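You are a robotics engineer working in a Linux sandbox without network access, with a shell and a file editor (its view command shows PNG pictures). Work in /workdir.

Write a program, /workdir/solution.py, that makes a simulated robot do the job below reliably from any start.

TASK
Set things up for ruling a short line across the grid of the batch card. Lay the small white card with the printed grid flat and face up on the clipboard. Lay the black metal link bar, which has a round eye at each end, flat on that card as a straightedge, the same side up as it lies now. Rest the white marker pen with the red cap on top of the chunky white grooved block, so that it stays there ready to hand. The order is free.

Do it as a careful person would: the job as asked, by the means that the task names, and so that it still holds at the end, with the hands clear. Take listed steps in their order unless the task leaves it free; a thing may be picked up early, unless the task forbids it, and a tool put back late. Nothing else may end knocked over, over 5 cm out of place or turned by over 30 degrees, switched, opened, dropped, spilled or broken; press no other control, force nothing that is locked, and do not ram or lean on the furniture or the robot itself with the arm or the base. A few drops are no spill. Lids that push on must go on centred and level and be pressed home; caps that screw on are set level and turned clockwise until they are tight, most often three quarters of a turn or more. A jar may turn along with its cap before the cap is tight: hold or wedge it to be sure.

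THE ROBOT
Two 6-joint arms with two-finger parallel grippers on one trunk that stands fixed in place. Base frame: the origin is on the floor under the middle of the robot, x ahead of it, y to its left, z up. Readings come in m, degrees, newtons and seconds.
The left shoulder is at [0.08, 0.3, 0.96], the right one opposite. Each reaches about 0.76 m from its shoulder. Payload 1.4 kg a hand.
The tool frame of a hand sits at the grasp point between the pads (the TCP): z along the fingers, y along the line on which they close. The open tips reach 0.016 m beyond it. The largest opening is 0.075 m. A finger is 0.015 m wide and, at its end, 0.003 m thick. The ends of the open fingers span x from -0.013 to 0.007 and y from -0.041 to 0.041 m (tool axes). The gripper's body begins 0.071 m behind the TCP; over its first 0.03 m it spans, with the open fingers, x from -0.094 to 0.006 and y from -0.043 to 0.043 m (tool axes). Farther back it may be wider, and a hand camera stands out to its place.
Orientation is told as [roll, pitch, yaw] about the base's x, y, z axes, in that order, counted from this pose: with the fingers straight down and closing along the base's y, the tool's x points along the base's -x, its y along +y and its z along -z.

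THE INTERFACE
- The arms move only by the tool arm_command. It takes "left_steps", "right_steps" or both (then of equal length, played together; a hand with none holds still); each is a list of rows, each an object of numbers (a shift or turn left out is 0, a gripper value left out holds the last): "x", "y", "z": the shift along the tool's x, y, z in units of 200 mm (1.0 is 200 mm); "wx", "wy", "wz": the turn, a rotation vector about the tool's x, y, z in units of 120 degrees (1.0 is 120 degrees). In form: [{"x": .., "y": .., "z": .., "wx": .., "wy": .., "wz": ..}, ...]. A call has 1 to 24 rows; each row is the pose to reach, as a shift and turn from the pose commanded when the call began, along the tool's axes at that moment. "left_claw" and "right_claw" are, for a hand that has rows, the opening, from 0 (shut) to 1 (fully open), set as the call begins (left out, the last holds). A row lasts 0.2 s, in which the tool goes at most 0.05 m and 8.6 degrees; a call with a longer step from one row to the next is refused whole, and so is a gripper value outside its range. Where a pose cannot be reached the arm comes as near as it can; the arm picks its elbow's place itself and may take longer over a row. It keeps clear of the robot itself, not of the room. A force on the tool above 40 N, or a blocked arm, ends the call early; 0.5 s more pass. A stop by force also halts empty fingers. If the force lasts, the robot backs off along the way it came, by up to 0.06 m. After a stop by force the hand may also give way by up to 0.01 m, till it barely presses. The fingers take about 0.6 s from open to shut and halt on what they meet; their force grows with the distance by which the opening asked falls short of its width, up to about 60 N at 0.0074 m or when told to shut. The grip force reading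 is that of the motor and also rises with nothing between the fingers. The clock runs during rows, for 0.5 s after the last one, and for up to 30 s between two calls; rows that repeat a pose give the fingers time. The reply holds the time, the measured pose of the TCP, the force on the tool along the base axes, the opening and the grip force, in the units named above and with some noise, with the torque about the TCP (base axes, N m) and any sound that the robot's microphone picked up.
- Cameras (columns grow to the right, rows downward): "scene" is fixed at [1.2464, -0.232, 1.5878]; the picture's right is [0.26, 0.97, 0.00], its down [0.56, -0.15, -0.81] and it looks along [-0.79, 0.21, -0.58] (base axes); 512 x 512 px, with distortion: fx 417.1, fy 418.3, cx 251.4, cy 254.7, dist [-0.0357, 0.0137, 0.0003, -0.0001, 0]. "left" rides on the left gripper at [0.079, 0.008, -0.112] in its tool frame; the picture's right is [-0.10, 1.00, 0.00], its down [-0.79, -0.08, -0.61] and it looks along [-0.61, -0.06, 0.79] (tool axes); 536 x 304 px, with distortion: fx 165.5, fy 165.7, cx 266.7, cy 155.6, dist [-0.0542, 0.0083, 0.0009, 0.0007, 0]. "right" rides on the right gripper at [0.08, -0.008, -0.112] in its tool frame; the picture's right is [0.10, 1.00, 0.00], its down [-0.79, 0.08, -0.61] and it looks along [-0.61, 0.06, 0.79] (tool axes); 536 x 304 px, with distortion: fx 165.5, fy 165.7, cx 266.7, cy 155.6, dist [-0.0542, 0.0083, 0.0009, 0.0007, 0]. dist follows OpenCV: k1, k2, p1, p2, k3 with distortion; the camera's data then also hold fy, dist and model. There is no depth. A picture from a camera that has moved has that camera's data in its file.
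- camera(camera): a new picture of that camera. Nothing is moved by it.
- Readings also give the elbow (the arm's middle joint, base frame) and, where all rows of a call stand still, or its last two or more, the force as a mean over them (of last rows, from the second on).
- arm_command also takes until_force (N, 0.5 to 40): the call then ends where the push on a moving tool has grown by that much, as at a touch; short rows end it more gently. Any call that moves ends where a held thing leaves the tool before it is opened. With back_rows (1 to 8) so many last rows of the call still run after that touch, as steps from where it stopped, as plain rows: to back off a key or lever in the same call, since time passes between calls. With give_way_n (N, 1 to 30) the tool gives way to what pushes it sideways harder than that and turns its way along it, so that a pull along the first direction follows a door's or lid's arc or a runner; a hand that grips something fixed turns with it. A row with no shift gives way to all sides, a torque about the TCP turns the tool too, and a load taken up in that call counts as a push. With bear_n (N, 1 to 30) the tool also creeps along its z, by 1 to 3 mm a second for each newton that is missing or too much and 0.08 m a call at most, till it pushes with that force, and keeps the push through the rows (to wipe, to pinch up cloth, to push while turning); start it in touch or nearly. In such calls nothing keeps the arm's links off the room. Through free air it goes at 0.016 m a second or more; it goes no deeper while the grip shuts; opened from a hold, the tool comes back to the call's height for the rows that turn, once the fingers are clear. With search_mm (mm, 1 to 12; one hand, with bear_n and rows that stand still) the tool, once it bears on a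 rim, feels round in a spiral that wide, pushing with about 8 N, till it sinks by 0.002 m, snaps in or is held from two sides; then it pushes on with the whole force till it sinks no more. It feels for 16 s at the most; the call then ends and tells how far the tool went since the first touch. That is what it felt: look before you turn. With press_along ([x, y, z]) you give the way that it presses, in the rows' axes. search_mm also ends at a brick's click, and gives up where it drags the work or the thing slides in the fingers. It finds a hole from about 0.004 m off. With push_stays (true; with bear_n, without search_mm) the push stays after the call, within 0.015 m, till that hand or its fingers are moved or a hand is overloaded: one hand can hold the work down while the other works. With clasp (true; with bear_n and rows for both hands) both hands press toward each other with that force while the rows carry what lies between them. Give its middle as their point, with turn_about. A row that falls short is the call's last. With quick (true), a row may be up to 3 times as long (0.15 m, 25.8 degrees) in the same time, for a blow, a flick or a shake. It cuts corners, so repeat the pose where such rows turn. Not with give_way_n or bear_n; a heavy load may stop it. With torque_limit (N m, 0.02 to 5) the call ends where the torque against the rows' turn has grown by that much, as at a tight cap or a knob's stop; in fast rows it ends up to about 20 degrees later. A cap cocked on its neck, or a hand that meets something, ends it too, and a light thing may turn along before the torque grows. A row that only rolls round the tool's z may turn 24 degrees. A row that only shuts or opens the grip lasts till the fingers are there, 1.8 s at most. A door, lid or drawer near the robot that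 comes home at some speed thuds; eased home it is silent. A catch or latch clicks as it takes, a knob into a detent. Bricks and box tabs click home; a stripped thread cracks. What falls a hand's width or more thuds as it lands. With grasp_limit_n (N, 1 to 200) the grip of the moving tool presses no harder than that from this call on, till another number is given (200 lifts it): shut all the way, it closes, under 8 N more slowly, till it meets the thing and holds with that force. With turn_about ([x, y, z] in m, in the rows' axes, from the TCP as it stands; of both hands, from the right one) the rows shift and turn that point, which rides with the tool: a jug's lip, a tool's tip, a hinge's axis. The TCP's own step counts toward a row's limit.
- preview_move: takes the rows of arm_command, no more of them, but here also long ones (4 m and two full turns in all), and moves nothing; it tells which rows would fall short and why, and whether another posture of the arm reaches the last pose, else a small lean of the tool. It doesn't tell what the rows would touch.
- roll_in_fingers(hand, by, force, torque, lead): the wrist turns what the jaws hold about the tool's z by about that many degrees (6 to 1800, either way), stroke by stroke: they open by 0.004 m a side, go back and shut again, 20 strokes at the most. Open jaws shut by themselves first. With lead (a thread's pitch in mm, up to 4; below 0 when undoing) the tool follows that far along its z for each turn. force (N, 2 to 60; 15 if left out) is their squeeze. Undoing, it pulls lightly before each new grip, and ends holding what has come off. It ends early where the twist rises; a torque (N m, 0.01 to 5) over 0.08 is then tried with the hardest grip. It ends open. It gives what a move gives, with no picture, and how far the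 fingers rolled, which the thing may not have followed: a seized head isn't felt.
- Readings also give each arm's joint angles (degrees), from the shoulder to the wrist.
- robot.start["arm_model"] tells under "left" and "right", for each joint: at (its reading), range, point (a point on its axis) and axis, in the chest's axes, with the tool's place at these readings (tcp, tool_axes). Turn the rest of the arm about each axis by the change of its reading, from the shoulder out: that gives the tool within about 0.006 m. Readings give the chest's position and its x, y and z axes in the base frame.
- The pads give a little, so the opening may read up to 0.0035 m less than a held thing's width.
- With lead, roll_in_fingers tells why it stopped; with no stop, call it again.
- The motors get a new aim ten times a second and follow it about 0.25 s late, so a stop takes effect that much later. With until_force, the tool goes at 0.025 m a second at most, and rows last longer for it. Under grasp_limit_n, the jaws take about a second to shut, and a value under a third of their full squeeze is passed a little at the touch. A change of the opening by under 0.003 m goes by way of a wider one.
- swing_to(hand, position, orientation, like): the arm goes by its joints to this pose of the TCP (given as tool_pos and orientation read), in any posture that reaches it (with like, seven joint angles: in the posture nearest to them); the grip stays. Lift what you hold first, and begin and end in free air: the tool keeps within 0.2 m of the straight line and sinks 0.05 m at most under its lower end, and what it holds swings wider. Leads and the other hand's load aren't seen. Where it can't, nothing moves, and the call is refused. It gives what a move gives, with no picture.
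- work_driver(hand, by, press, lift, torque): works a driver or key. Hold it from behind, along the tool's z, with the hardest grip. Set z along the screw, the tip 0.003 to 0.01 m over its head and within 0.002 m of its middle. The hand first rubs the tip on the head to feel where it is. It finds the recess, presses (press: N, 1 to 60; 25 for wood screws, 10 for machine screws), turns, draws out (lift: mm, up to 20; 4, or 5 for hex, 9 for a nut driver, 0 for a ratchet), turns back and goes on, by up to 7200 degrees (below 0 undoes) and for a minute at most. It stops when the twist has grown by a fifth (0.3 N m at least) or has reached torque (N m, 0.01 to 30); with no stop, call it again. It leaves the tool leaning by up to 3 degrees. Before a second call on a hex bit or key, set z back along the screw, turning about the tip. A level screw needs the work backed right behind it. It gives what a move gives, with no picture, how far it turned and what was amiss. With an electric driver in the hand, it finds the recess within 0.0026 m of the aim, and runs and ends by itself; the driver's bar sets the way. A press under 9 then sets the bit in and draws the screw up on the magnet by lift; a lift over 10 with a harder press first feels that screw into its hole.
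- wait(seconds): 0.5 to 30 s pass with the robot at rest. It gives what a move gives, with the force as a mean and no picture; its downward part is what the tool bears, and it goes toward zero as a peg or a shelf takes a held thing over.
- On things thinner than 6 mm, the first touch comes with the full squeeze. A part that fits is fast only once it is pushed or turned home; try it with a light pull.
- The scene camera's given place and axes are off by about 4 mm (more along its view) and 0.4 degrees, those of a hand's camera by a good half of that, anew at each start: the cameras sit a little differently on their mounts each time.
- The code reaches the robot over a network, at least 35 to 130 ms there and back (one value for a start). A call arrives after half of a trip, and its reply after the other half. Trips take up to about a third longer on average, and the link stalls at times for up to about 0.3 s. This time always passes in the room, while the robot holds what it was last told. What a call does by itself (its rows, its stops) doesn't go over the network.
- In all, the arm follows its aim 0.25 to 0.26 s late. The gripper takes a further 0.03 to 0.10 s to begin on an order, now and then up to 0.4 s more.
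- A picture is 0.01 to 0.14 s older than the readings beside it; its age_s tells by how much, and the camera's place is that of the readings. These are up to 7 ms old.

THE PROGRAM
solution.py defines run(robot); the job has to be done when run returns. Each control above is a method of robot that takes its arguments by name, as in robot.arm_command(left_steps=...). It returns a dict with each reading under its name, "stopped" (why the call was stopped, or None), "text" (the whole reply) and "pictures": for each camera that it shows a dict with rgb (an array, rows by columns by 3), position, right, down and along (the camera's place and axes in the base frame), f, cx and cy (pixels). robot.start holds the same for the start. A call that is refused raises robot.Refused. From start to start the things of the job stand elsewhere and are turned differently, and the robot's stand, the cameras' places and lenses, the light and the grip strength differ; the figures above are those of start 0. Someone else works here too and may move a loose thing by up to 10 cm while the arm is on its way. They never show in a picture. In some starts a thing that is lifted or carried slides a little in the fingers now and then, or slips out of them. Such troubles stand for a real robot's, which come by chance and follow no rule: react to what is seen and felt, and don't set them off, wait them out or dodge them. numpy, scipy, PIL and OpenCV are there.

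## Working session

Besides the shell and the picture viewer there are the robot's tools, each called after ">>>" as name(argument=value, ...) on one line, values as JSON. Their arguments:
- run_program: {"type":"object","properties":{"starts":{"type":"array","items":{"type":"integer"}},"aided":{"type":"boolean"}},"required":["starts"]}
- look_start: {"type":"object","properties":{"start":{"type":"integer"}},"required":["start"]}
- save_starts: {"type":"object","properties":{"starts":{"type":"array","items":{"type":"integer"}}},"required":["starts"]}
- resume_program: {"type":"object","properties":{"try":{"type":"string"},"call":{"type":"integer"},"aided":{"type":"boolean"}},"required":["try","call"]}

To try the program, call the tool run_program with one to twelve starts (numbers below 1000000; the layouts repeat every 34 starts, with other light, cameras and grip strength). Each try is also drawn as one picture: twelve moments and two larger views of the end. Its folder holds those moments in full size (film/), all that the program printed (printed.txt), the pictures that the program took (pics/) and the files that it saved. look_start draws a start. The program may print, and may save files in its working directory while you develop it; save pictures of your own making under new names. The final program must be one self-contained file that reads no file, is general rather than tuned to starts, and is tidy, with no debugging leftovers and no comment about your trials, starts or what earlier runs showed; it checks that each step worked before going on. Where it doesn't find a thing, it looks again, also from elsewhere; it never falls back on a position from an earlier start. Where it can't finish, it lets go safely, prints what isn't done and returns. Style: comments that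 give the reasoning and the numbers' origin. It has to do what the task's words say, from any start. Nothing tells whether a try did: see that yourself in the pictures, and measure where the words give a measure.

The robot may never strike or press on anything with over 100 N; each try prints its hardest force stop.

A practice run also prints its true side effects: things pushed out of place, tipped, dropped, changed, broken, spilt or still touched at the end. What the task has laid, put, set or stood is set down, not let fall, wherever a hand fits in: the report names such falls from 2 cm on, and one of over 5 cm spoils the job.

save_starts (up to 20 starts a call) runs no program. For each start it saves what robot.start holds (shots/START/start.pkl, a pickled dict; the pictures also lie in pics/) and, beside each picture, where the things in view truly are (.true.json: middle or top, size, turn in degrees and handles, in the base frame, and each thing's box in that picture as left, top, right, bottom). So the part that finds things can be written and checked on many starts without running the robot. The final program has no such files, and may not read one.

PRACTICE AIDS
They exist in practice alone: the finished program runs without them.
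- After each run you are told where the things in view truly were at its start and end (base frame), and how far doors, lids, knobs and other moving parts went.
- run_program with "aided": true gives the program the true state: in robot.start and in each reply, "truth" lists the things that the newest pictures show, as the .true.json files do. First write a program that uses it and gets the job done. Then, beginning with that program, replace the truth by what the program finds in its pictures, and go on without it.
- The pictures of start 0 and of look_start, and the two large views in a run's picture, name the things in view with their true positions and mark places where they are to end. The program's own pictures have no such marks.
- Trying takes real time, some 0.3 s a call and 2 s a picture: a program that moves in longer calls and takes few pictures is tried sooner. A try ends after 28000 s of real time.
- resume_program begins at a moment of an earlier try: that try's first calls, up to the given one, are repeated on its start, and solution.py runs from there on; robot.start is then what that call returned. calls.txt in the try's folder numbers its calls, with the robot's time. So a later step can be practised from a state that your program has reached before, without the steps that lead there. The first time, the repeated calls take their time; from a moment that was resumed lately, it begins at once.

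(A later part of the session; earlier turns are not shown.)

>>> run_program(starts=[2036,2037,2038,2039,2040,2041,2042,2043,2044,2045,2046,2047])

```text
start 2036: the program ran to its end; ended at 263 s after 142 calls; force stops 0; side effects: none; picture: runs/064_start2036/film.png
truly, at the start (base frame, m): index card middle [0.624, -0.326, 0.901], turned 89.0 degrees; clipboard middle [0.686, 0.037, 0.91], turned 2.0 degrees; link arm middle [0.59, 0.372, 0.907], turned 65.0 degrees; marker pen middle [0.73, 0.342, 0.909], turned -6.0 degrees; white nest block middle [0.695, 0.254, 0.935], turned 0.0 degrees; black link arm bush middle [0.608, 0.411, 0.92], slid to 0.0 (shut 0.0, open 0.01); red tag middle [0.543, -0.045, 0.879], turned 0.0 degrees; near fixture clamp middle [0.637, -0.487, 1.013], turned to 31.0 degrees (shut 0.0, open 95.0); near fixture swing stop middle [0.77, -0.363, 1.043], turned to -90.0 degrees (shut -90.0, open 0.0); round sensor connector middle [0.785, -0.145, 0.907], turned 9.0 degrees
truly, at the end (base frame, m): index card middle [0.656, 0.056, 0.906], turned 133.0 degrees; clipboard middle [0.684, 0.035, 0.91], turned 2.0 degrees; link arm middle [0.661, 0.053, 0.914], turned -34.0 degrees; marker pen middle [0.691, 0.233, 0.969], turned 0.0 degrees; white nest block middle [0.695, 0.254, 0.935], turned 0.0 degrees; near fixture clamp middle [0.637, -0.487, 1.013], turned to 31.0 degrees (shut 0.0, open 95.0); red tag middle [0.543, -0.045, 0.879], turned 0.0 degrees
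truly, parts that move: black link arm bush slides from 0 (shut) to 10 (open) mm: 0 at the start, 0 to 0 on the way, 0 at the end; near fixture clamp turns from 0 (shut) to 95 (open) degrees: 31 at the start, 31 to 31 on the way, 31 at the end; near fixture swing stop turns from -90 (shut) to 0 (open) degrees: -90 at the start, -90 to -90 on the way, -90 at the end
The card is on the clipboard.
The link is on the card.
The marker is on the block.

start 2037: the program ran to its end; ended at 251 s after 140 calls; force stops 0; side effects: none; picture: runs/064_start2037/film.png
truly, at the start (base frame, m): index card middle [0.538, -0.38, 0.901], turned -113.0 degrees; clipboard middle [0.586, -0.063, 0.91], turned 2.0 degrees; link arm middle [0.509, 0.327, 0.907], turned -23.0 degrees; marker pen middle [0.57, 0.25, 0.909], turned 0.0 degrees; white nest block middle [0.595, 0.154, 0.935], turned 0.0 degrees; black link arm bush middle [0.549, 0.31, 0.92], slid to 0.0 (shut 0.0, open 0.01); near fixture clamp middle [0.537, -0.587, 1.013], turned to 31.0 degrees (shut 0.0, open 95.0); near fixture swing stop middle [0.67, -0.463, 1.043], turned to -90.0 degrees (shut -90.0, open 0.0); red tag middle [0.443, -0.145, 0.879], turned 0.0 degrees; sensor lead middle [0.731, -0.55, 0.931]; thin grey lead middle [0.744, 0.065, 0.906]; purple nutrunner bit middle [0.496, -0.9, 0.889], turned to 0.0 degrees (shut 0.0, open 360.0); round sensor connector middle [0.685, -0.245, 0.907], turned 9.0 degrees
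truly, at the end (base frame, m): index card middle [0.559, -0.041, 0.906], turned -30.0 degrees; clipboard middle [0.582, -0.069, 0.91], turned 2.0 degrees; link arm middle [0.558, -0.047, 0.914], turned -31.0 degrees; marker pen middle [0.593, 0.131, 0.969], turned 0.0 degrees; white nest block middle [0.595, 0.154, 0.935], turned 0.0 degrees; red tag middle [0.443, -0.145, 0.879], turned 0.0 degrees; near fixture clamp middle [0.537, -0.587, 1.013], turned to 31.0 degrees (shut 0.0, open 95.0); near fixture swing stop middle [0.67, -0.463, 1.043], turned to -90.0 degrees (shut -90.0, open 0.0); round sensor connector middle [0.681, -0.251, 0.907], turned 10.0 degrees; black link arm bush middle [0.595, -0.069, 0.926], slid to 0.0 (shut 0.0, open 0.01)
truly, parts that move: black link arm bush slides from 0 (shut) to 10 (open) mm: 0 at the start, 0 to 0 on the way, 0 at the end; near fixture clamp turns from 0 (shut) to 95 (open) degrees: 31 at the start, 31 to 31 on the way, 31 at the end; near fixture swing stop turns from -90 (shut) to 0 (open) degrees: -90 at the start, -90 to -90 on the way, -90 at the end; purple nutrunner bit turns from 0 (shut) to 360 (open) degrees: 0 at the start, 0 to 0 on the way, 0 at the end
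The card is on the clipboard.
The link is on the card.
The marker is on the block.

start 2038: the program ran to its end; ended at 241 s after 141 calls; force stops 0; side effects: none; picture: runs/064_start2038/film.png
truly, at the start (base frame, m): index card middle [0.553, -0.286, 0.901], turned -9.0 degrees; clipboard middle [0.636, -0.012, 0.91], turned 2.0 degrees; link arm middle [0.596, 0.374, 0.907], turned 0.0 degrees; marker pen middle [0.62, 0.3, 0.909], turned 0.0 degrees; white nest block middle [0.614, 0.22, 0.935], turned -4.0 degrees; red tag middle [0.493, -0.095, 0.879], turned 0.0 degrees; black link arm bush middle [0.639, 0.374, 0.92], slid to 0.0 (shut 0.0, open 0.01); near fixture clamp middle [0.587, -0.537, 1.013], turned to 31.0 degrees (shut 0.0, open 95.0); round sensor connector middle [0.732, -0.176, 0.911], turned 7.0 degrees; near fixture swing stop middle [0.72, -0.413, 1.043], turned to -90.0 degrees (shut -90.0, open 0.0); thin grey lead middle [0.79, 0.129, 0.906]; sensor lead middle [0.781, -0.5, 0.931]
truly, at the end (base frame, m): index card middle [0.609, 0.013, 0.906], turned -19.0 degrees; clipboard middle [0.632, -0.014, 0.91], turned 2.0 degrees; link arm middle [0.611, 0.01, 0.914], turned -19.0 degrees; marker pen middle [0.61, 0.201, 0.969], turned -4.0 degrees; white nest block middle [0.614, 0.22, 0.935], turned -4.0 degrees; red tag middle [0.493, -0.095, 0.879], turned 0.0 degrees; near fixture clamp middle [0.587, -0.537, 1.013], turned to 31.0 degrees (shut 0.0, open 95.0); near fixture swing stop middle [0.72, -0.413, 1.043], turned to -90.0 degrees (shut -90.0, open 0.0)
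truly, parts that move: black link arm bush slides from 0 (shut) to 10 (open) mm: 0 at the start, 0 to 0 on the way, 0 at the end; near fixture clamp turns from 0 (shut) to 95 (open) degrees: 31 at the start, 31 to 31 on the way, 31 at the end; near fixture swing stop turns from -90 (shut) to 0 (open) degrees: -90 at the start, -90 to -90 on the way, -90 at the end
The card is on the clipboard.
The link is on the card.
The marker is on the block.

start 2039: the program ran to its end; ended at 353 s after 174 calls; force stops 0; side effects: none; picture: runs/064_start2039/film.png
truly, at the start (base frame, m): index card middle [0.633, -0.254, 0.901], turned -177.0 degrees; clipboard middle [0.686, -0.013, 0.91], turned 2.0 degrees; link arm middle [0.711, 0.375, 0.907], turned 146.0 degrees; marker pen middle [0.585, 0.332, 0.909], turned 74.0 degrees; white nest block middle [0.695, 0.204, 0.935], turned 0.0 degrees; red tag middle [0.543, -0.095, 0.879], turned 0.0 degrees; black link arm bush middle [0.675, 0.399, 0.92], slid to 0.0 (shut 0.0, open 0.01); near fixture clamp middle [0.637, -0.537, 1.013], turned to 31.0 degrees (shut 0.0, open 95.0); round sensor connector middle [0.785, -0.195, 0.907], turned 9.0 degrees; near fixture swing stop middle [0.77, -0.413, 1.043], turned to -90.0 degrees (shut -90.0, open 0.0)
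truly, at the end (base frame, m): index card middle [0.666, 0.019, 0.906], turned 166.0 degrees; clipboard middle [0.684, -0.013, 0.91], turned 2.0 degrees; link arm middle [0.666, 0.017, 0.914], turned 160.0 degrees; marker pen middle [0.684, 0.182, 0.969], turned 1.0 degrees; white nest block middle [0.695, 0.204, 0.935], turned 0.0 degrees; red tag middle [0.543, -0.095, 0.879], turned 0.0 degrees; near fixture clamp middle [0.637, -0.537, 1.013], turned to 31.0 degrees (shut 0.0, open 95.0); black link arm bush middle [0.625, 0.032, 0.927], slid to 0.0 (shut 0.0, open 0.01)
truly, parts that move: black link arm bush slides from 0 (shut) to 10 (open) mm: 0 at the start, 0 to 0 on the way, 0 at the end; near fixture clamp turns from 0 (shut) to 95 (open) degrees: 31 at the start, 31 to 31 on the way, 31 at the end; near fixture swing stop turns from -90 (shut) to 0 (open) degrees: -90 at the start, -90 to -90 on the way, -90 at the end
The left hand has lost what it held.
The card is on the clipboard.
The link is on the card.
The marker is on the block.

start 2040: the program ran to its end; ended at 259 s after 145 calls; force stops 0; side effects: none; picture: runs/064_start2040/film.png
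truly, at the start (base frame, m): index card middle [0.512, -0.403, 0.901], turned -42.0 degrees; clipboard middle [0.586, -0.063, 0.91], turned 2.0 degrees; link arm middle [0.605, 0.343, 0.907], turned 4.0 degrees; marker pen middle [0.615, 0.266, 0.909], turned 173.0 degrees; white nest block middle [0.595, 0.154, 0.935], turned 0.0 degrees; near fixture clamp middle [0.537, -0.587, 1.013], turned to 31.0 degrees (shut 0.0, open 95.0); black link arm bush middle [0.648, 0.346, 0.92], slid to 0.0 (shut 0.0, open 0.01); near fixture swing stop middle [0.67, -0.463, 1.043], turned to -90.0 degrees (shut -90.0, open 0.0); red tag middle [0.443, -0.145, 0.879], turned 0.0 degrees; sensor lead middle [0.731, -0.55, 0.931]; thin grey lead middle [0.744, 0.065, 0.906]; purple nutrunner bit middle [0.496, -0.9, 0.889], turned to 0.0 degrees (shut 0.0, open 360.0); round sensor connector middle [0.685, -0.245, 0.907], turned 9.0 degrees
truly, at the end (base frame, m): index card middle [0.564, -0.043, 0.906], turned -33.0 degrees; clipboard middle [0.586, -0.063, 0.91], turned 2.0 degrees; link arm middle [0.564, -0.042, 0.914], turned -33.0 degrees; marker pen middle [0.59, 0.135, 0.969], turned 180.0 degrees; white nest block middle [0.595, 0.154, 0.935], turned 0.0 degrees; red tag middle [0.443, -0.145, 0.879], turned 0.0 degrees; near fixture clamp middle [0.537, -0.587, 1.013], turned to 31.0 degrees (shut 0.0, open 95.0); near fixture swing stop middle [0.67, -0.463, 1.043], turned to -90.0 degrees (shut -90.0, open 0.0); round sensor connector middle [0.684, -0.246, 0.907], turned 9.0 degrees; black link arm bush middle [0.6, -0.066, 0.926], slid to 0.0 (shut 0.0, open 0.01)
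truly, parts that move: near fixture clamp turns from 0 (shut) to 95 (open) degrees: 31 at the start, 31 to 31 on the way, 31 at the end; black link arm bush slides from 0 (shut) to 10 (open) mm: 0 at the start, 0 to 0 on the way, 0 at the end; near fixture swing stop turns from -90 (shut) to 0 (open) degrees: -90 at the start, -90 to -90 on the way, -90 at the end; purple nutrunner bit turns from 0 (shut) to 360 (open) degrees: 0 at the start, 0 to 0 on the way, 0 at the end
The card is on the clipboard.
The link is on the card.
The marker is on the block.

start 2041: the program ran to its end; ended at 274 s after 147 calls; force stops 0; side effects: none; picture: runs/064_start2041/film.png
truly, at the start (base frame, m): index card middle [0.591, -0.263, 0.901], turned -143.0 degrees; clipboard middle [0.636, 0.037, 0.91], turned 2.0 degrees; link arm middle [0.666, 0.434, 0.907], turned 12.0 degrees; marker pen middle [0.57, 0.341, 0.909], turned -4.0 degrees; white nest block middle [0.645, 0.254, 0.935], turned 0.0 degrees; red tag middle [0.493, -0.045, 0.879], turned 0.0 degrees; near fixture clamp middle [0.587, -0.487, 1.013], turned to 31.0 degrees (shut 0.0, open 95.0); black link arm bush middle [0.708, 0.443, 0.92], slid to 0.0 (shut 0.0, open 0.01); near fixture swing stop middle [0.72, -0.363, 1.043], turned to -90.0 degrees (shut -90.0, open 0.0); round sensor connector middle [0.735, -0.145, 0.907], turned 9.0 degrees; thin grey lead middle [0.794, 0.165, 0.906]; sensor lead middle [0.781, -0.45, 0.931]
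truly, at the end (base frame, m): index card middle [0.6, 0.051, 0.906], turned -42.0 degrees; clipboard middle [0.634, 0.035, 0.91], turned 2.0 degrees; link arm middle [0.601, 0.046, 0.914], turned -41.0 degrees; marker pen middle [0.645, 0.232, 0.969], turned 0.0 degrees; white nest block middle [0.645, 0.254, 0.935], turned 0.0 degrees; near fixture clamp middle [0.587, -0.487, 1.013], turned to 31.0 degrees (shut 0.0, open 95.0); red tag middle [0.493, -0.045, 0.879], turned 0.0 degrees; near fixture swing stop middle [0.72, -0.363, 1.043], turned to -90.0 degrees (shut -90.0, open 0.0)
truly, parts that move: near fixture clamp turns from 0 (shut) to 95 (open) degrees: 31 at the start, 31 to 31 on the way, 31 at the end; black link arm bush slides from 0 (shut) to 10 (open) mm: 0 at the start, 0 to 0 on the way, 0 at the end; near fixture swing stop turns from -90 (shut) to 0 (open) degrees: -90 at the start, -90 to -90 on the way, -90 at the end
The card is on the clipboard.
The link is on the card.
The marker is on the block.

start 2042: the program ran to its end; ended at 281 s after 148 calls; force stops 0; side effects: none; picture: runs/064_start2042/film.png
truly, at the start (base frame, m): index card middle [0.606, -0.314, 0.901], turned 168.0 degrees; clipboard middle [0.636, -0.013, 0.91], turned 2.0 degrees; link arm middle [0.732, 0.357, 0.907], turned -155.0 degrees; marker pen middle [0.563, 0.312, 0.909], turned -176.0 degrees; white nest block middle [0.645, 0.204, 0.935], turned 0.0 degrees; red tag middle [0.493, -0.095, 0.879], turned 0.0 degrees; black link arm bush middle [0.693, 0.339, 0.92], slid to 0.0 (shut 0.0, open 0.01); near fixture clamp middle [0.587, -0.537, 1.013], turned to 31.0 degrees (shut 0.0, open 95.0); round sensor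 connector middle [0.735, -0.195, 0.907], turned 9.0 degrees; near fixture swing stop middle [0.72, -0.413, 1.043], turned to -90.0 degrees (shut -90.0, open 0.0); sensor lead middle [0.781, -0.5, 0.931]; thin grey lead middle [0.794, 0.115, 0.906]
truly, at the end (base frame, m): index card middle [0.607, 0.009, 0.906], turned 155.0 degrees; clipboard middle [0.632, -0.015, 0.91], turned 2.0 degrees; link arm middle [0.61, 0.005, 0.914], turned 151.0 degrees; marker pen middle [0.641, 0.184, 0.969], turned -179.0 degrees; white nest block middle [0.645, 0.204, 0.935], turned 0.0 degrees; red tag middle [0.493, -0.095, 0.879], turned 0.0 degrees; near fixture clamp middle [0.587, -0.537, 1.013], turned to 31.0 degrees (shut 0.0, open 95.0); black link arm bush middle [0.572, 0.026, 0.927], slid to 0.0 (shut 0.0, open 0.01); near fixture swing stop middle [0.72, -0.413, 1.043], turned to -90.0 degrees (shut -90.0, open 0.0)
truly, parts that move: black link arm bush slides from 0 (shut) to 10 (open) mm: 0 at the start, 0 to 0 on the way, 0 at the end; near fixture clamp turns from 0 (shut) to 95 (open) degrees: 31 at the start, 31 to 31 on the way, 31 at the end; near fixture swing stop turns from -90 (shut) to 0 (open) degrees: -90 at the start, -90 to -90 on the way, -90 at the end
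The card is on the clipboard.
The link is on the card.
The marker is on the block.

start 2043: the program ran to its end; ended at 271 s after 145 calls; force stops 0; side effects: none; picture: runs/064_start2043/film.png
truly, at the start (base frame, m): index card middle [0.521, -0.278, 0.901], turned -53.0 degrees; clipboard middle [0.555, 0.046, 0.91], turned 179.0 degrees; link arm middle [0.627, 0.421, 0.907], turned 175.0 degrees; marker pen middle [0.507, 0.397, 0.909], turned -88.0 degrees; white nest block middle [0.542, 0.268, 0.935], turned -180.0 degrees; near fixture clamp middle [0.537, -0.487, 1.013], turned to 31.0 degrees (shut 0.0, open 95.0); black link arm bush middle [0.584, 0.425, 0.92], slid to 0.0 (shut 0.0, open 0.01); red tag middle [0.443, -0.045, 0.879], turned 0.0 degrees; near fixture swing stop middle [0.67, -0.363, 1.043], turned to -90.0 degrees (shut -90.0, open 0.0); sensor lead middle [0.731, -0.45, 0.931]; purple nutrunner bit middle [0.496, -0.8, 0.889], turned to 0.0 degrees (shut 0.0, open 360.0)
truly, at the end (base frame, m): index card middle [0.528, 0.091, 0.907], turned -24.0 degrees; clipboard middle [0.551, 0.045, 0.91], turned 180.0 degrees; link arm middle [0.532, 0.088, 0.915], turned 155.0 degrees; marker pen middle [0.533, 0.29, 0.969], turned -180.0 degrees; white nest block middle [0.542, 0.268, 0.935], turned -180.0 degrees; near fixture clamp middle [0.537, -0.487, 1.013], turned to 31.0 degrees (shut 0.0, open 95.0); black link arm bush middle [0.493, 0.106, 0.928], slid to 0.0 (shut 0.0, open 0.01); red tag middle [0.443, -0.045, 0.879], turned 0.0 degrees; near fixture swing stop middle [0.67, -0.363, 1.043], turned to -90.0 degrees (shut -90.0, open 0.0); round sensor connector middle [0.685, -0.155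, 0.907], turned 2.0 degrees
truly, parts that move: near fixture clamp turns from 0 (shut) to 95 (open) degrees: 31 at the start, 31 to 31 on the way, 31 at the end; black link arm bush slides from 0 (shut) to 10 (open) mm: 0 at the start, 0 to 0 on the way, 0 at the end; near fixture swing stop turns from -90 (shut) to 0 (open) degrees: -90 at the start, -90 to -90 on the way, -90 at the end; purple nutrunner bit turns from 0 (shut) to 360 (open) degrees: 0 at the start, 0 to 0 on the way, 0 at the end
The card is on the clipboard.
The link is on the card.
The marker is on the block.

start 2044: the program ran to its end; ended at 608 s after 276 calls; force stops 0; side effects: none; picture: runs/064_start2044/film.png
truly, at the start (base frame, m): index card middle [0.51, -0.315, 0.901], turned 5.0 degrees; clipboard middle [0.586, -0.012, 0.91], turned 2.0 degrees; link arm middle [0.557, 0.365, 0.907], turned 0.0 degrees; marker pen middle [0.517, 0.317, 0.909], turned -1.0 degrees; white nest block middle [0.559, 0.217, 0.935], turned 176.0 degrees; near fixture clamp middle [0.537, -0.537, 1.013], turned to 31.0 degrees (shut 0.0, open 95.0); black link arm bush middle [0.6, 0.365, 0.92], slid to 0.0 (shut 0.0, open 0.01); red tag middle [0.443, -0.095, 0.879], turned 0.0 degrees; near fixture swing stop middle [0.67, -0.413, 1.043], turned to -90.0 degrees (shut -90.0, open 0.0); sensor lead middle [0.731, -0.5, 0.931]
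truly, at the end (base frame, m): index card middle [0.556, 0.008, 0.906], turned -25.0 degrees; clipboard middle [0.582, -0.013, 0.91], turned 2.0 degrees; link arm middle [0.561, 0.025, 0.914], turned 144.0 degrees; marker pen middle [0.559, 0.236, 0.969], turned -4.0 degrees; white nest block middle [0.559, 0.217, 0.935], turned 176.0 degrees; red tag middle [0.443, -0.095, 0.879], turned 0.0 degrees; near fixture clamp middle [0.537, -0.537, 1.013], turned to 31.0 degrees (shut 0.0, open 95.0); black link arm bush middle [0.526, 0.05, 0.927], slid to 0.0 (shut 0.0, open 0.01); near fixture swing stop middle [0.67, -0.413, 1.043], turned to -90.0 degrees (shut -90.0, open 0.0); round sensor connector middle [0.678, -0.176, 0.911], turned 8.0 degrees
truly, parts that move: near fixture clamp turns from 0 (shut) to 95 (open) degrees: 31 at the start, 31 to 31 on the way, 31 at the end; black link arm bush slides from 0 (shut) to 10 (open) mm: 0 at the start, 0 to 0 on the way, 0 at the end; near fixture swing stop turns from -90 (shut) to 0 (open) degrees: -90 at the start, -90 to -90 on the way, -90 at the end
The left hand has lost what it held.
The card is on the clipboard.
The link is on the card.
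The marker is on the block.

start 2045: the program ran to its end; ended at 291 s after 158 calls; force stops 0; side effects: none; picture: runs/064_start2045/film.png
truly, at the start (base frame, m): index card middle [0.515, -0.326, 0.901], turned -84.0 degrees; clipboard middle [0.561, -0.071, 0.91], turned -179.0 degrees; link arm middle [0.616, 0.334, 0.907], turned 5.0 degrees; marker pen middle [0.559, 0.255, 0.909], turned 1.0 degrees; white nest block middle [0.594, 0.166, 0.935], turned 172.0 degrees; near fixture clamp middle [0.537, -0.587, 1.013], turned to 31.0 degrees (shut 0.0, open 95.0); black link arm bush middle [0.659, 0.338, 0.92], slid to 0.0 (shut 0.0, open 0.01); near fixture swing stop middle [0.67, -0.463, 1.043], turned to -90.0 degrees (shut -90.0, open 0.0); red tag middle [0.443, -0.145, 0.879], turned 0.0 degrees; sensor lead middle [0.731, -0.55, 0.931]; round sensor connector middle [0.669, -0.253, 0.907], turned -2.0 degrees; thin grey lead middle [0.744, 0.063, 0.906]
truly, at the end (base frame, m): index card middle [0.531, -0.038, 0.907], turned -39.0 degrees; clipboard middle [0.56, -0.073, 0.91], turned -178.0 degrees; link arm middle [0.537, -0.044, 0.915], turned -38.0 degrees; marker pen middle [0.595, 0.18, 0.969], turned -8.0 degrees; white nest block middle [0.594, 0.165, 0.935], turned 173.0 degrees; red tag middle [0.443, -0.145, 0.879], turned 0.0 degrees; near fixture clamp middle [0.537, -0.587, 1.013], turned to 31.0 degrees (shut 0.0, open 95.0); black link arm bush middle [0.571, -0.07, 0.927], slid to 0.0 (shut 0.0, open 0.01); round sensor connector middle [0.67, -0.253, 0.907], turned -1.0 degrees; near fixture swing stop middle [0.67, -0.463, 1.043], turned to -90.0 degrees (shut -90.0, open 0.0)
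truly, parts that move: near fixture clamp turns from 0 (shut) to 95 (open) degrees: 31 at the start, 31 to 31 on the way, 31 at the end; black link arm bush slides from 0 (shut) to 10 (open) mm: 0 at the start, 0 to 0 on the way, 0 at the end; near fixture swing stop turns from -90 (shut) to 0 (open) degrees: -90 at the start, -90 to -90 on the way, -90 at the end
The left hand has lost what it held.
The card is on the clipboard.
The link is on the card.
The marker is on the block.

start 2046: the program ran to its end; ended at 304 s after 161 calls; force stops 0; side effects: none; picture: runs/064_start2046/film.png
truly, at the start (base frame, m): index card middle [0.557, -0.265, 0.901], turned 176.0 degrees; clipboard middle [0.585, -0.012, 0.91], turned 2.0 degrees; link arm middle [0.644, 0.381, 0.907], turned -2.0 degrees; marker pen middle [0.57, 0.3, 0.909], turned 0.0 degrees; white nest block middle [0.577, 0.224, 0.935], turned 173.0 degrees; red tag middle [0.443, -0.095, 0.879], turned 0.0 degrees; near fixture clamp middle [0.537, -0.537, 1.013], turned to 31.0 degrees (shut 0.0, open 95.0); round sensor connector middle [0.681, -0.176, 0.911], turned 7.0 degrees; near fixture swing stop middle [0.67, -0.413, 1.043], turned to -90.0 degrees (shut -90.0, open 0.0); black link arm bush middle [0.687, 0.38, 0.92], slid to 0.0 (shut 0.0, open 0.01); sensor lead middle [0.731, -0.5, 0.931]
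truly, at the end (base frame, m): index card middle [0.555, 0.018, 0.906], turned 163.0 degrees; clipboard middle [0.582, -0.012, 0.91], turned 2.0 degrees; link arm middle [0.558, 0.014, 0.914], turned -18.0 degrees; marker pen middle [0.571, 0.242, 0.969], turned -7.0 degrees; white nest block middle [0.577, 0.224, 0.935], turned 173.0 degrees; red tag middle [0.443, -0.095, 0.879], turned 0.0 degrees; near fixture clamp middle [0.537, -0.537, 1.013], turned to 31.0 degrees (shut 0.0, open 95.0); near fixture swing stop middle [0.67, -0.413, 1.043], turned to -90.0 degrees (shut -90.0, open 0.0); round sensor connector middle [0.679, -0.176, 0.911], turned 8.0 degrees; black link arm bush middle [0.6, 0.001, 0.926], slid to 0.0 (shut 0.0, open 0.01)
truly, parts that move: near fixture clamp turns from 0 (shut) to 95 (open) degrees: 31 at the start, 31 to 31 on the way, 31 at the end; near fixture swing stop turns from -90 (shut) to 0 (open) degrees: -90 at the start, -90 to -90 on the way, -90 at the end; black link arm bush slides from 0 (shut) to 10 (open) mm: 0 at the start, 0 to 0 on the way, 0 at the end
The card is on the clipboard.
The link is on the card.
The marker is on the block.

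start 2047: the program ran to its end; ended at 339 s after 170 calls; force stops 0; side effects: none; picture: runs/064_start2047/film.png
truly, at the start (base frame, m): index card middle [0.567, -0.384, 0.901], turned -160.0 degrees; clipboard middle [0.615, -0.003, 0.91], turned 1.0 degrees; link arm middle [0.726, 0.373, 0.907], turned -175.0 degrees; marker pen middle [0.637, 0.313, 0.909], turned -179.0 degrees; white nest block middle [0.634, 0.239, 0.935], turned 5.0 degrees; near fixture clamp middle [0.587, -0.537, 1.013], turned to 31.0 degrees (shut 0.0, open 95.0); black link arm bush middle [0.683, 0.369, 0.92], slid to 0.0 (shut 0.0, open 0.01); near fixture swing stop middle [0.72, -0.413, 1.043], turned to -90.0 degrees (shut -90.0, open 0.0); red tag middle [0.493, -0.095, 0.879], turned 0.0 degrees; purple nutrunner bit middle [0.546, -0.85, 0.889], turned to 0.0 degrees (shut 0.0, open 360.0); sensor lead middle [0.781, -0.5, 0.931]; thin grey lead middle [0.791, 0.12, 0.906]
truly, at the end (base frame, m): index card middle [0.583, 0.04, 0.907], turned 174.0 degrees; clipboard middle [0.611, -0.003, 0.91], turned 2.0 degrees; link arm middle [0.585, 0.038, 0.915], turned 172.0 degrees; marker pen middle [0.621, 0.219, 0.969], turned -175.0 degrees; white nest block middle [0.634, 0.239, 0.935], turned 5.0 degrees; red tag middle [0.493, -0.095, 0.879], turned 0.0 degrees; near fixture clamp middle [0.587, -0.537, 1.013], turned to 31.0 degrees (shut 0.0, open 95.0); black link arm bush middle [0.543, 0.044, 0.928], slid to 0.0 (shut 0.0, open 0.01); near fixture swing stop middle [0.72, -0.413, 1.043], turned to -90.0 degrees (shut -90.0, open 0.0)
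truly, parts that move: near fixture clamp turns from 0 (shut) to 95 (open) degrees: 31 at the start, 31 to 31 on the way, 31 at the end; black link arm bush slides from 0 (shut) to 10 (open) mm: 0 at the start, 0 to 0 on the way, 0 at the end; near fixture swing stop turns from -90 (shut) to 0 (open) degrees: -90 at the start, -90 to -90 on the way, -90 at the end; purple nutrunner bit turns from 0 (shut) to 360 (open) degrees: 0 at the start, 0 to 0 on the way, 0 at the end
The card is on the clipboard.
The marker is on the block.
The link is on the card.
```

View /workdir/runs/064_start2044/film.png

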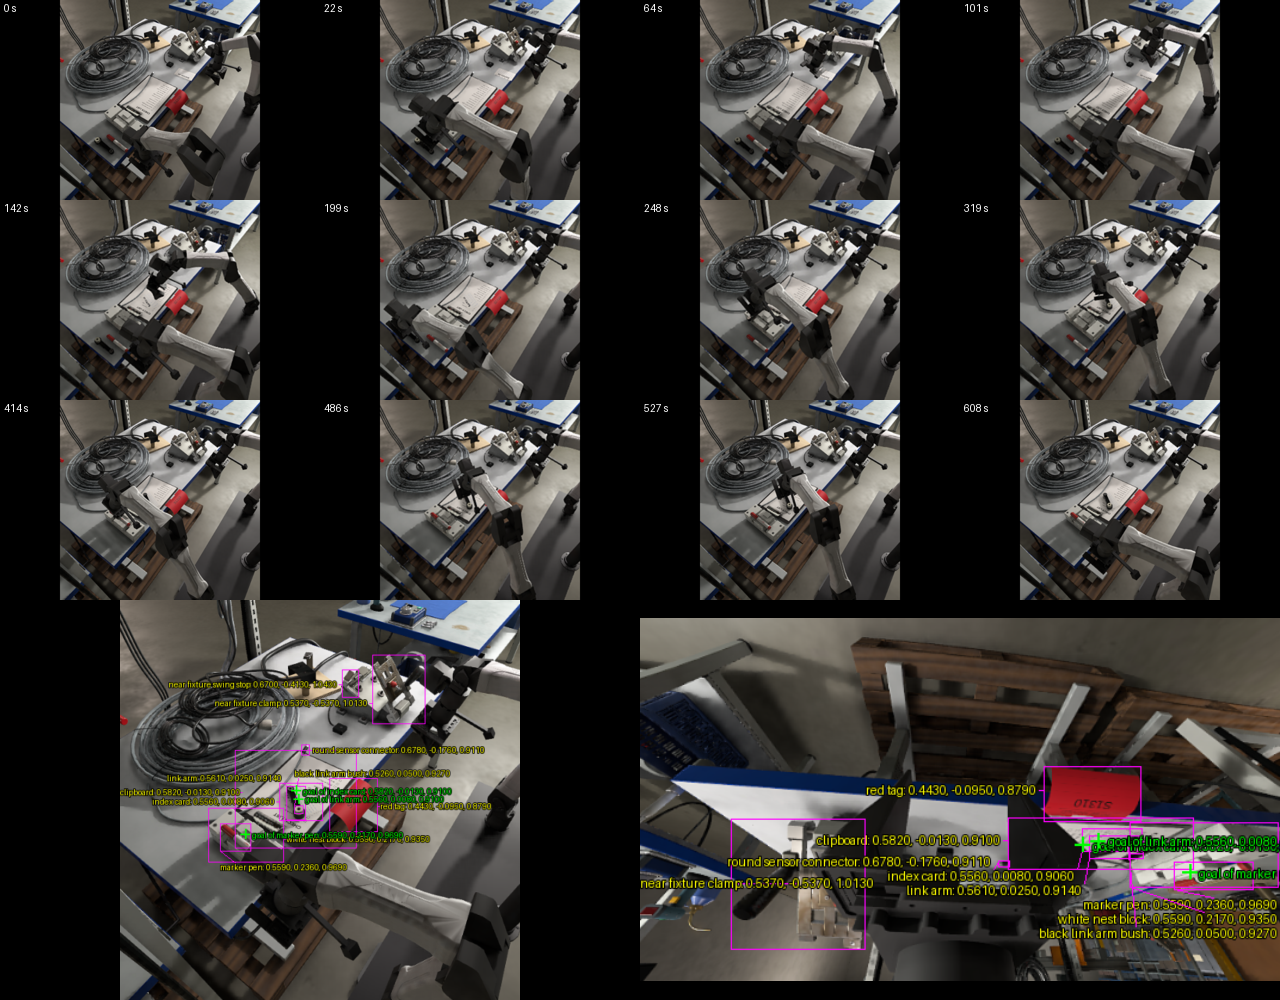

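```bash
cd /workdir; ls runs/064_start2044 runs/064_start2044/film; ls runs/064_start2044/pics | tail -12; cat pv.py
```

```text
runs/064_start2044:
calls.txt
film
film.png
pics
printed.txt
solution.py

runs/064_start2044/film:
00_0s.png
01_22s.png
02_64s.png
03_101s.png
04_142s.png
05_199s.png
06_248s.png
07_319s.png
08_414s.png
09_486s.png
10_527s.png
11_608s.png
298_left.json
298_left.png
301_left.json
301_left.png
304_left.json
304_left.png
308_left.json
308_left.png
311_left.json
311_left.png
314_left.json
314_left.png
# pv.py run cam from to : contact sheet of a run's saved pictures
import sys,glob,os,cv2,numpy as np
run,cam=sys.argv[1:3]; a,b=(int(x) for x in (sys.argv[3:5] or (0,999)))
W=int(os.environ.get('W',5)); K=float(os.environ.get('K',0.85))
ims=[]
for f in sorted(glob.glob(f'runs/{run}/pics/*_{cam}.png')):
    n=int(os.path.basename(f)[:3])
    if a<=n<=b:
        im=cv2.imread(f)
        im=im[::-1,::-1][60:,100:436] if cam!='scene' else im[150:400,200:460]
        im=cv2.resize(np.ascontiguousarray(im),None,fx=K,fy=K,interpolation=cv2.INTER_AREA if K<1 else cv2.INTER_CUBIC)
        cv2.putText(im,str(n),(3,14),0,.5,(0,255,255),1); ims.append(im)
while len(ims)%W: ims.append(0*ims[0])
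cv2.imwrite(sys.argv[5] if len(sys.argv)>5 else 'v/a.png',np.vstack([np.hstack(ims[i:i+W]) for i in range(0,len(ims),W)]))
```

```bash
cd /workdir; cat > endview.py <<'EOF'
# endview.py NNN : last left-hand pictures of each start
import sys,glob,os,cv2,numpy as np
rows=[]
for d in sorted(glob.glob(f'runs/{sys.argv[1]}_*')):
    fs=sorted(glob.glob(d+'/pics/*_left.png'))[-1:]
    for f in fs:
        im=np.ascontiguousarray(cv2.imread(f)[::-1,::-1][70:,110:426])
        im=cv2.resize(im,None,fx=1.3,fy=1.3,interpolation=cv2.INTER_CUBIC)
        cv2.putText(im,d[-4:]+' '+os.path.basename(f)[:3],(3,14),0,.5,(0,255,255),1); rows.append(im)
W=4
while len(rows)%W: rows.append(0*rows[0])
cv2.imwrite('v/a.png',np.vstack([np.hstack(rows[i:i+W]) for i in range(0,len(rows),W)]))
EOF
python endview.py 064
```

```text
(no output)
```

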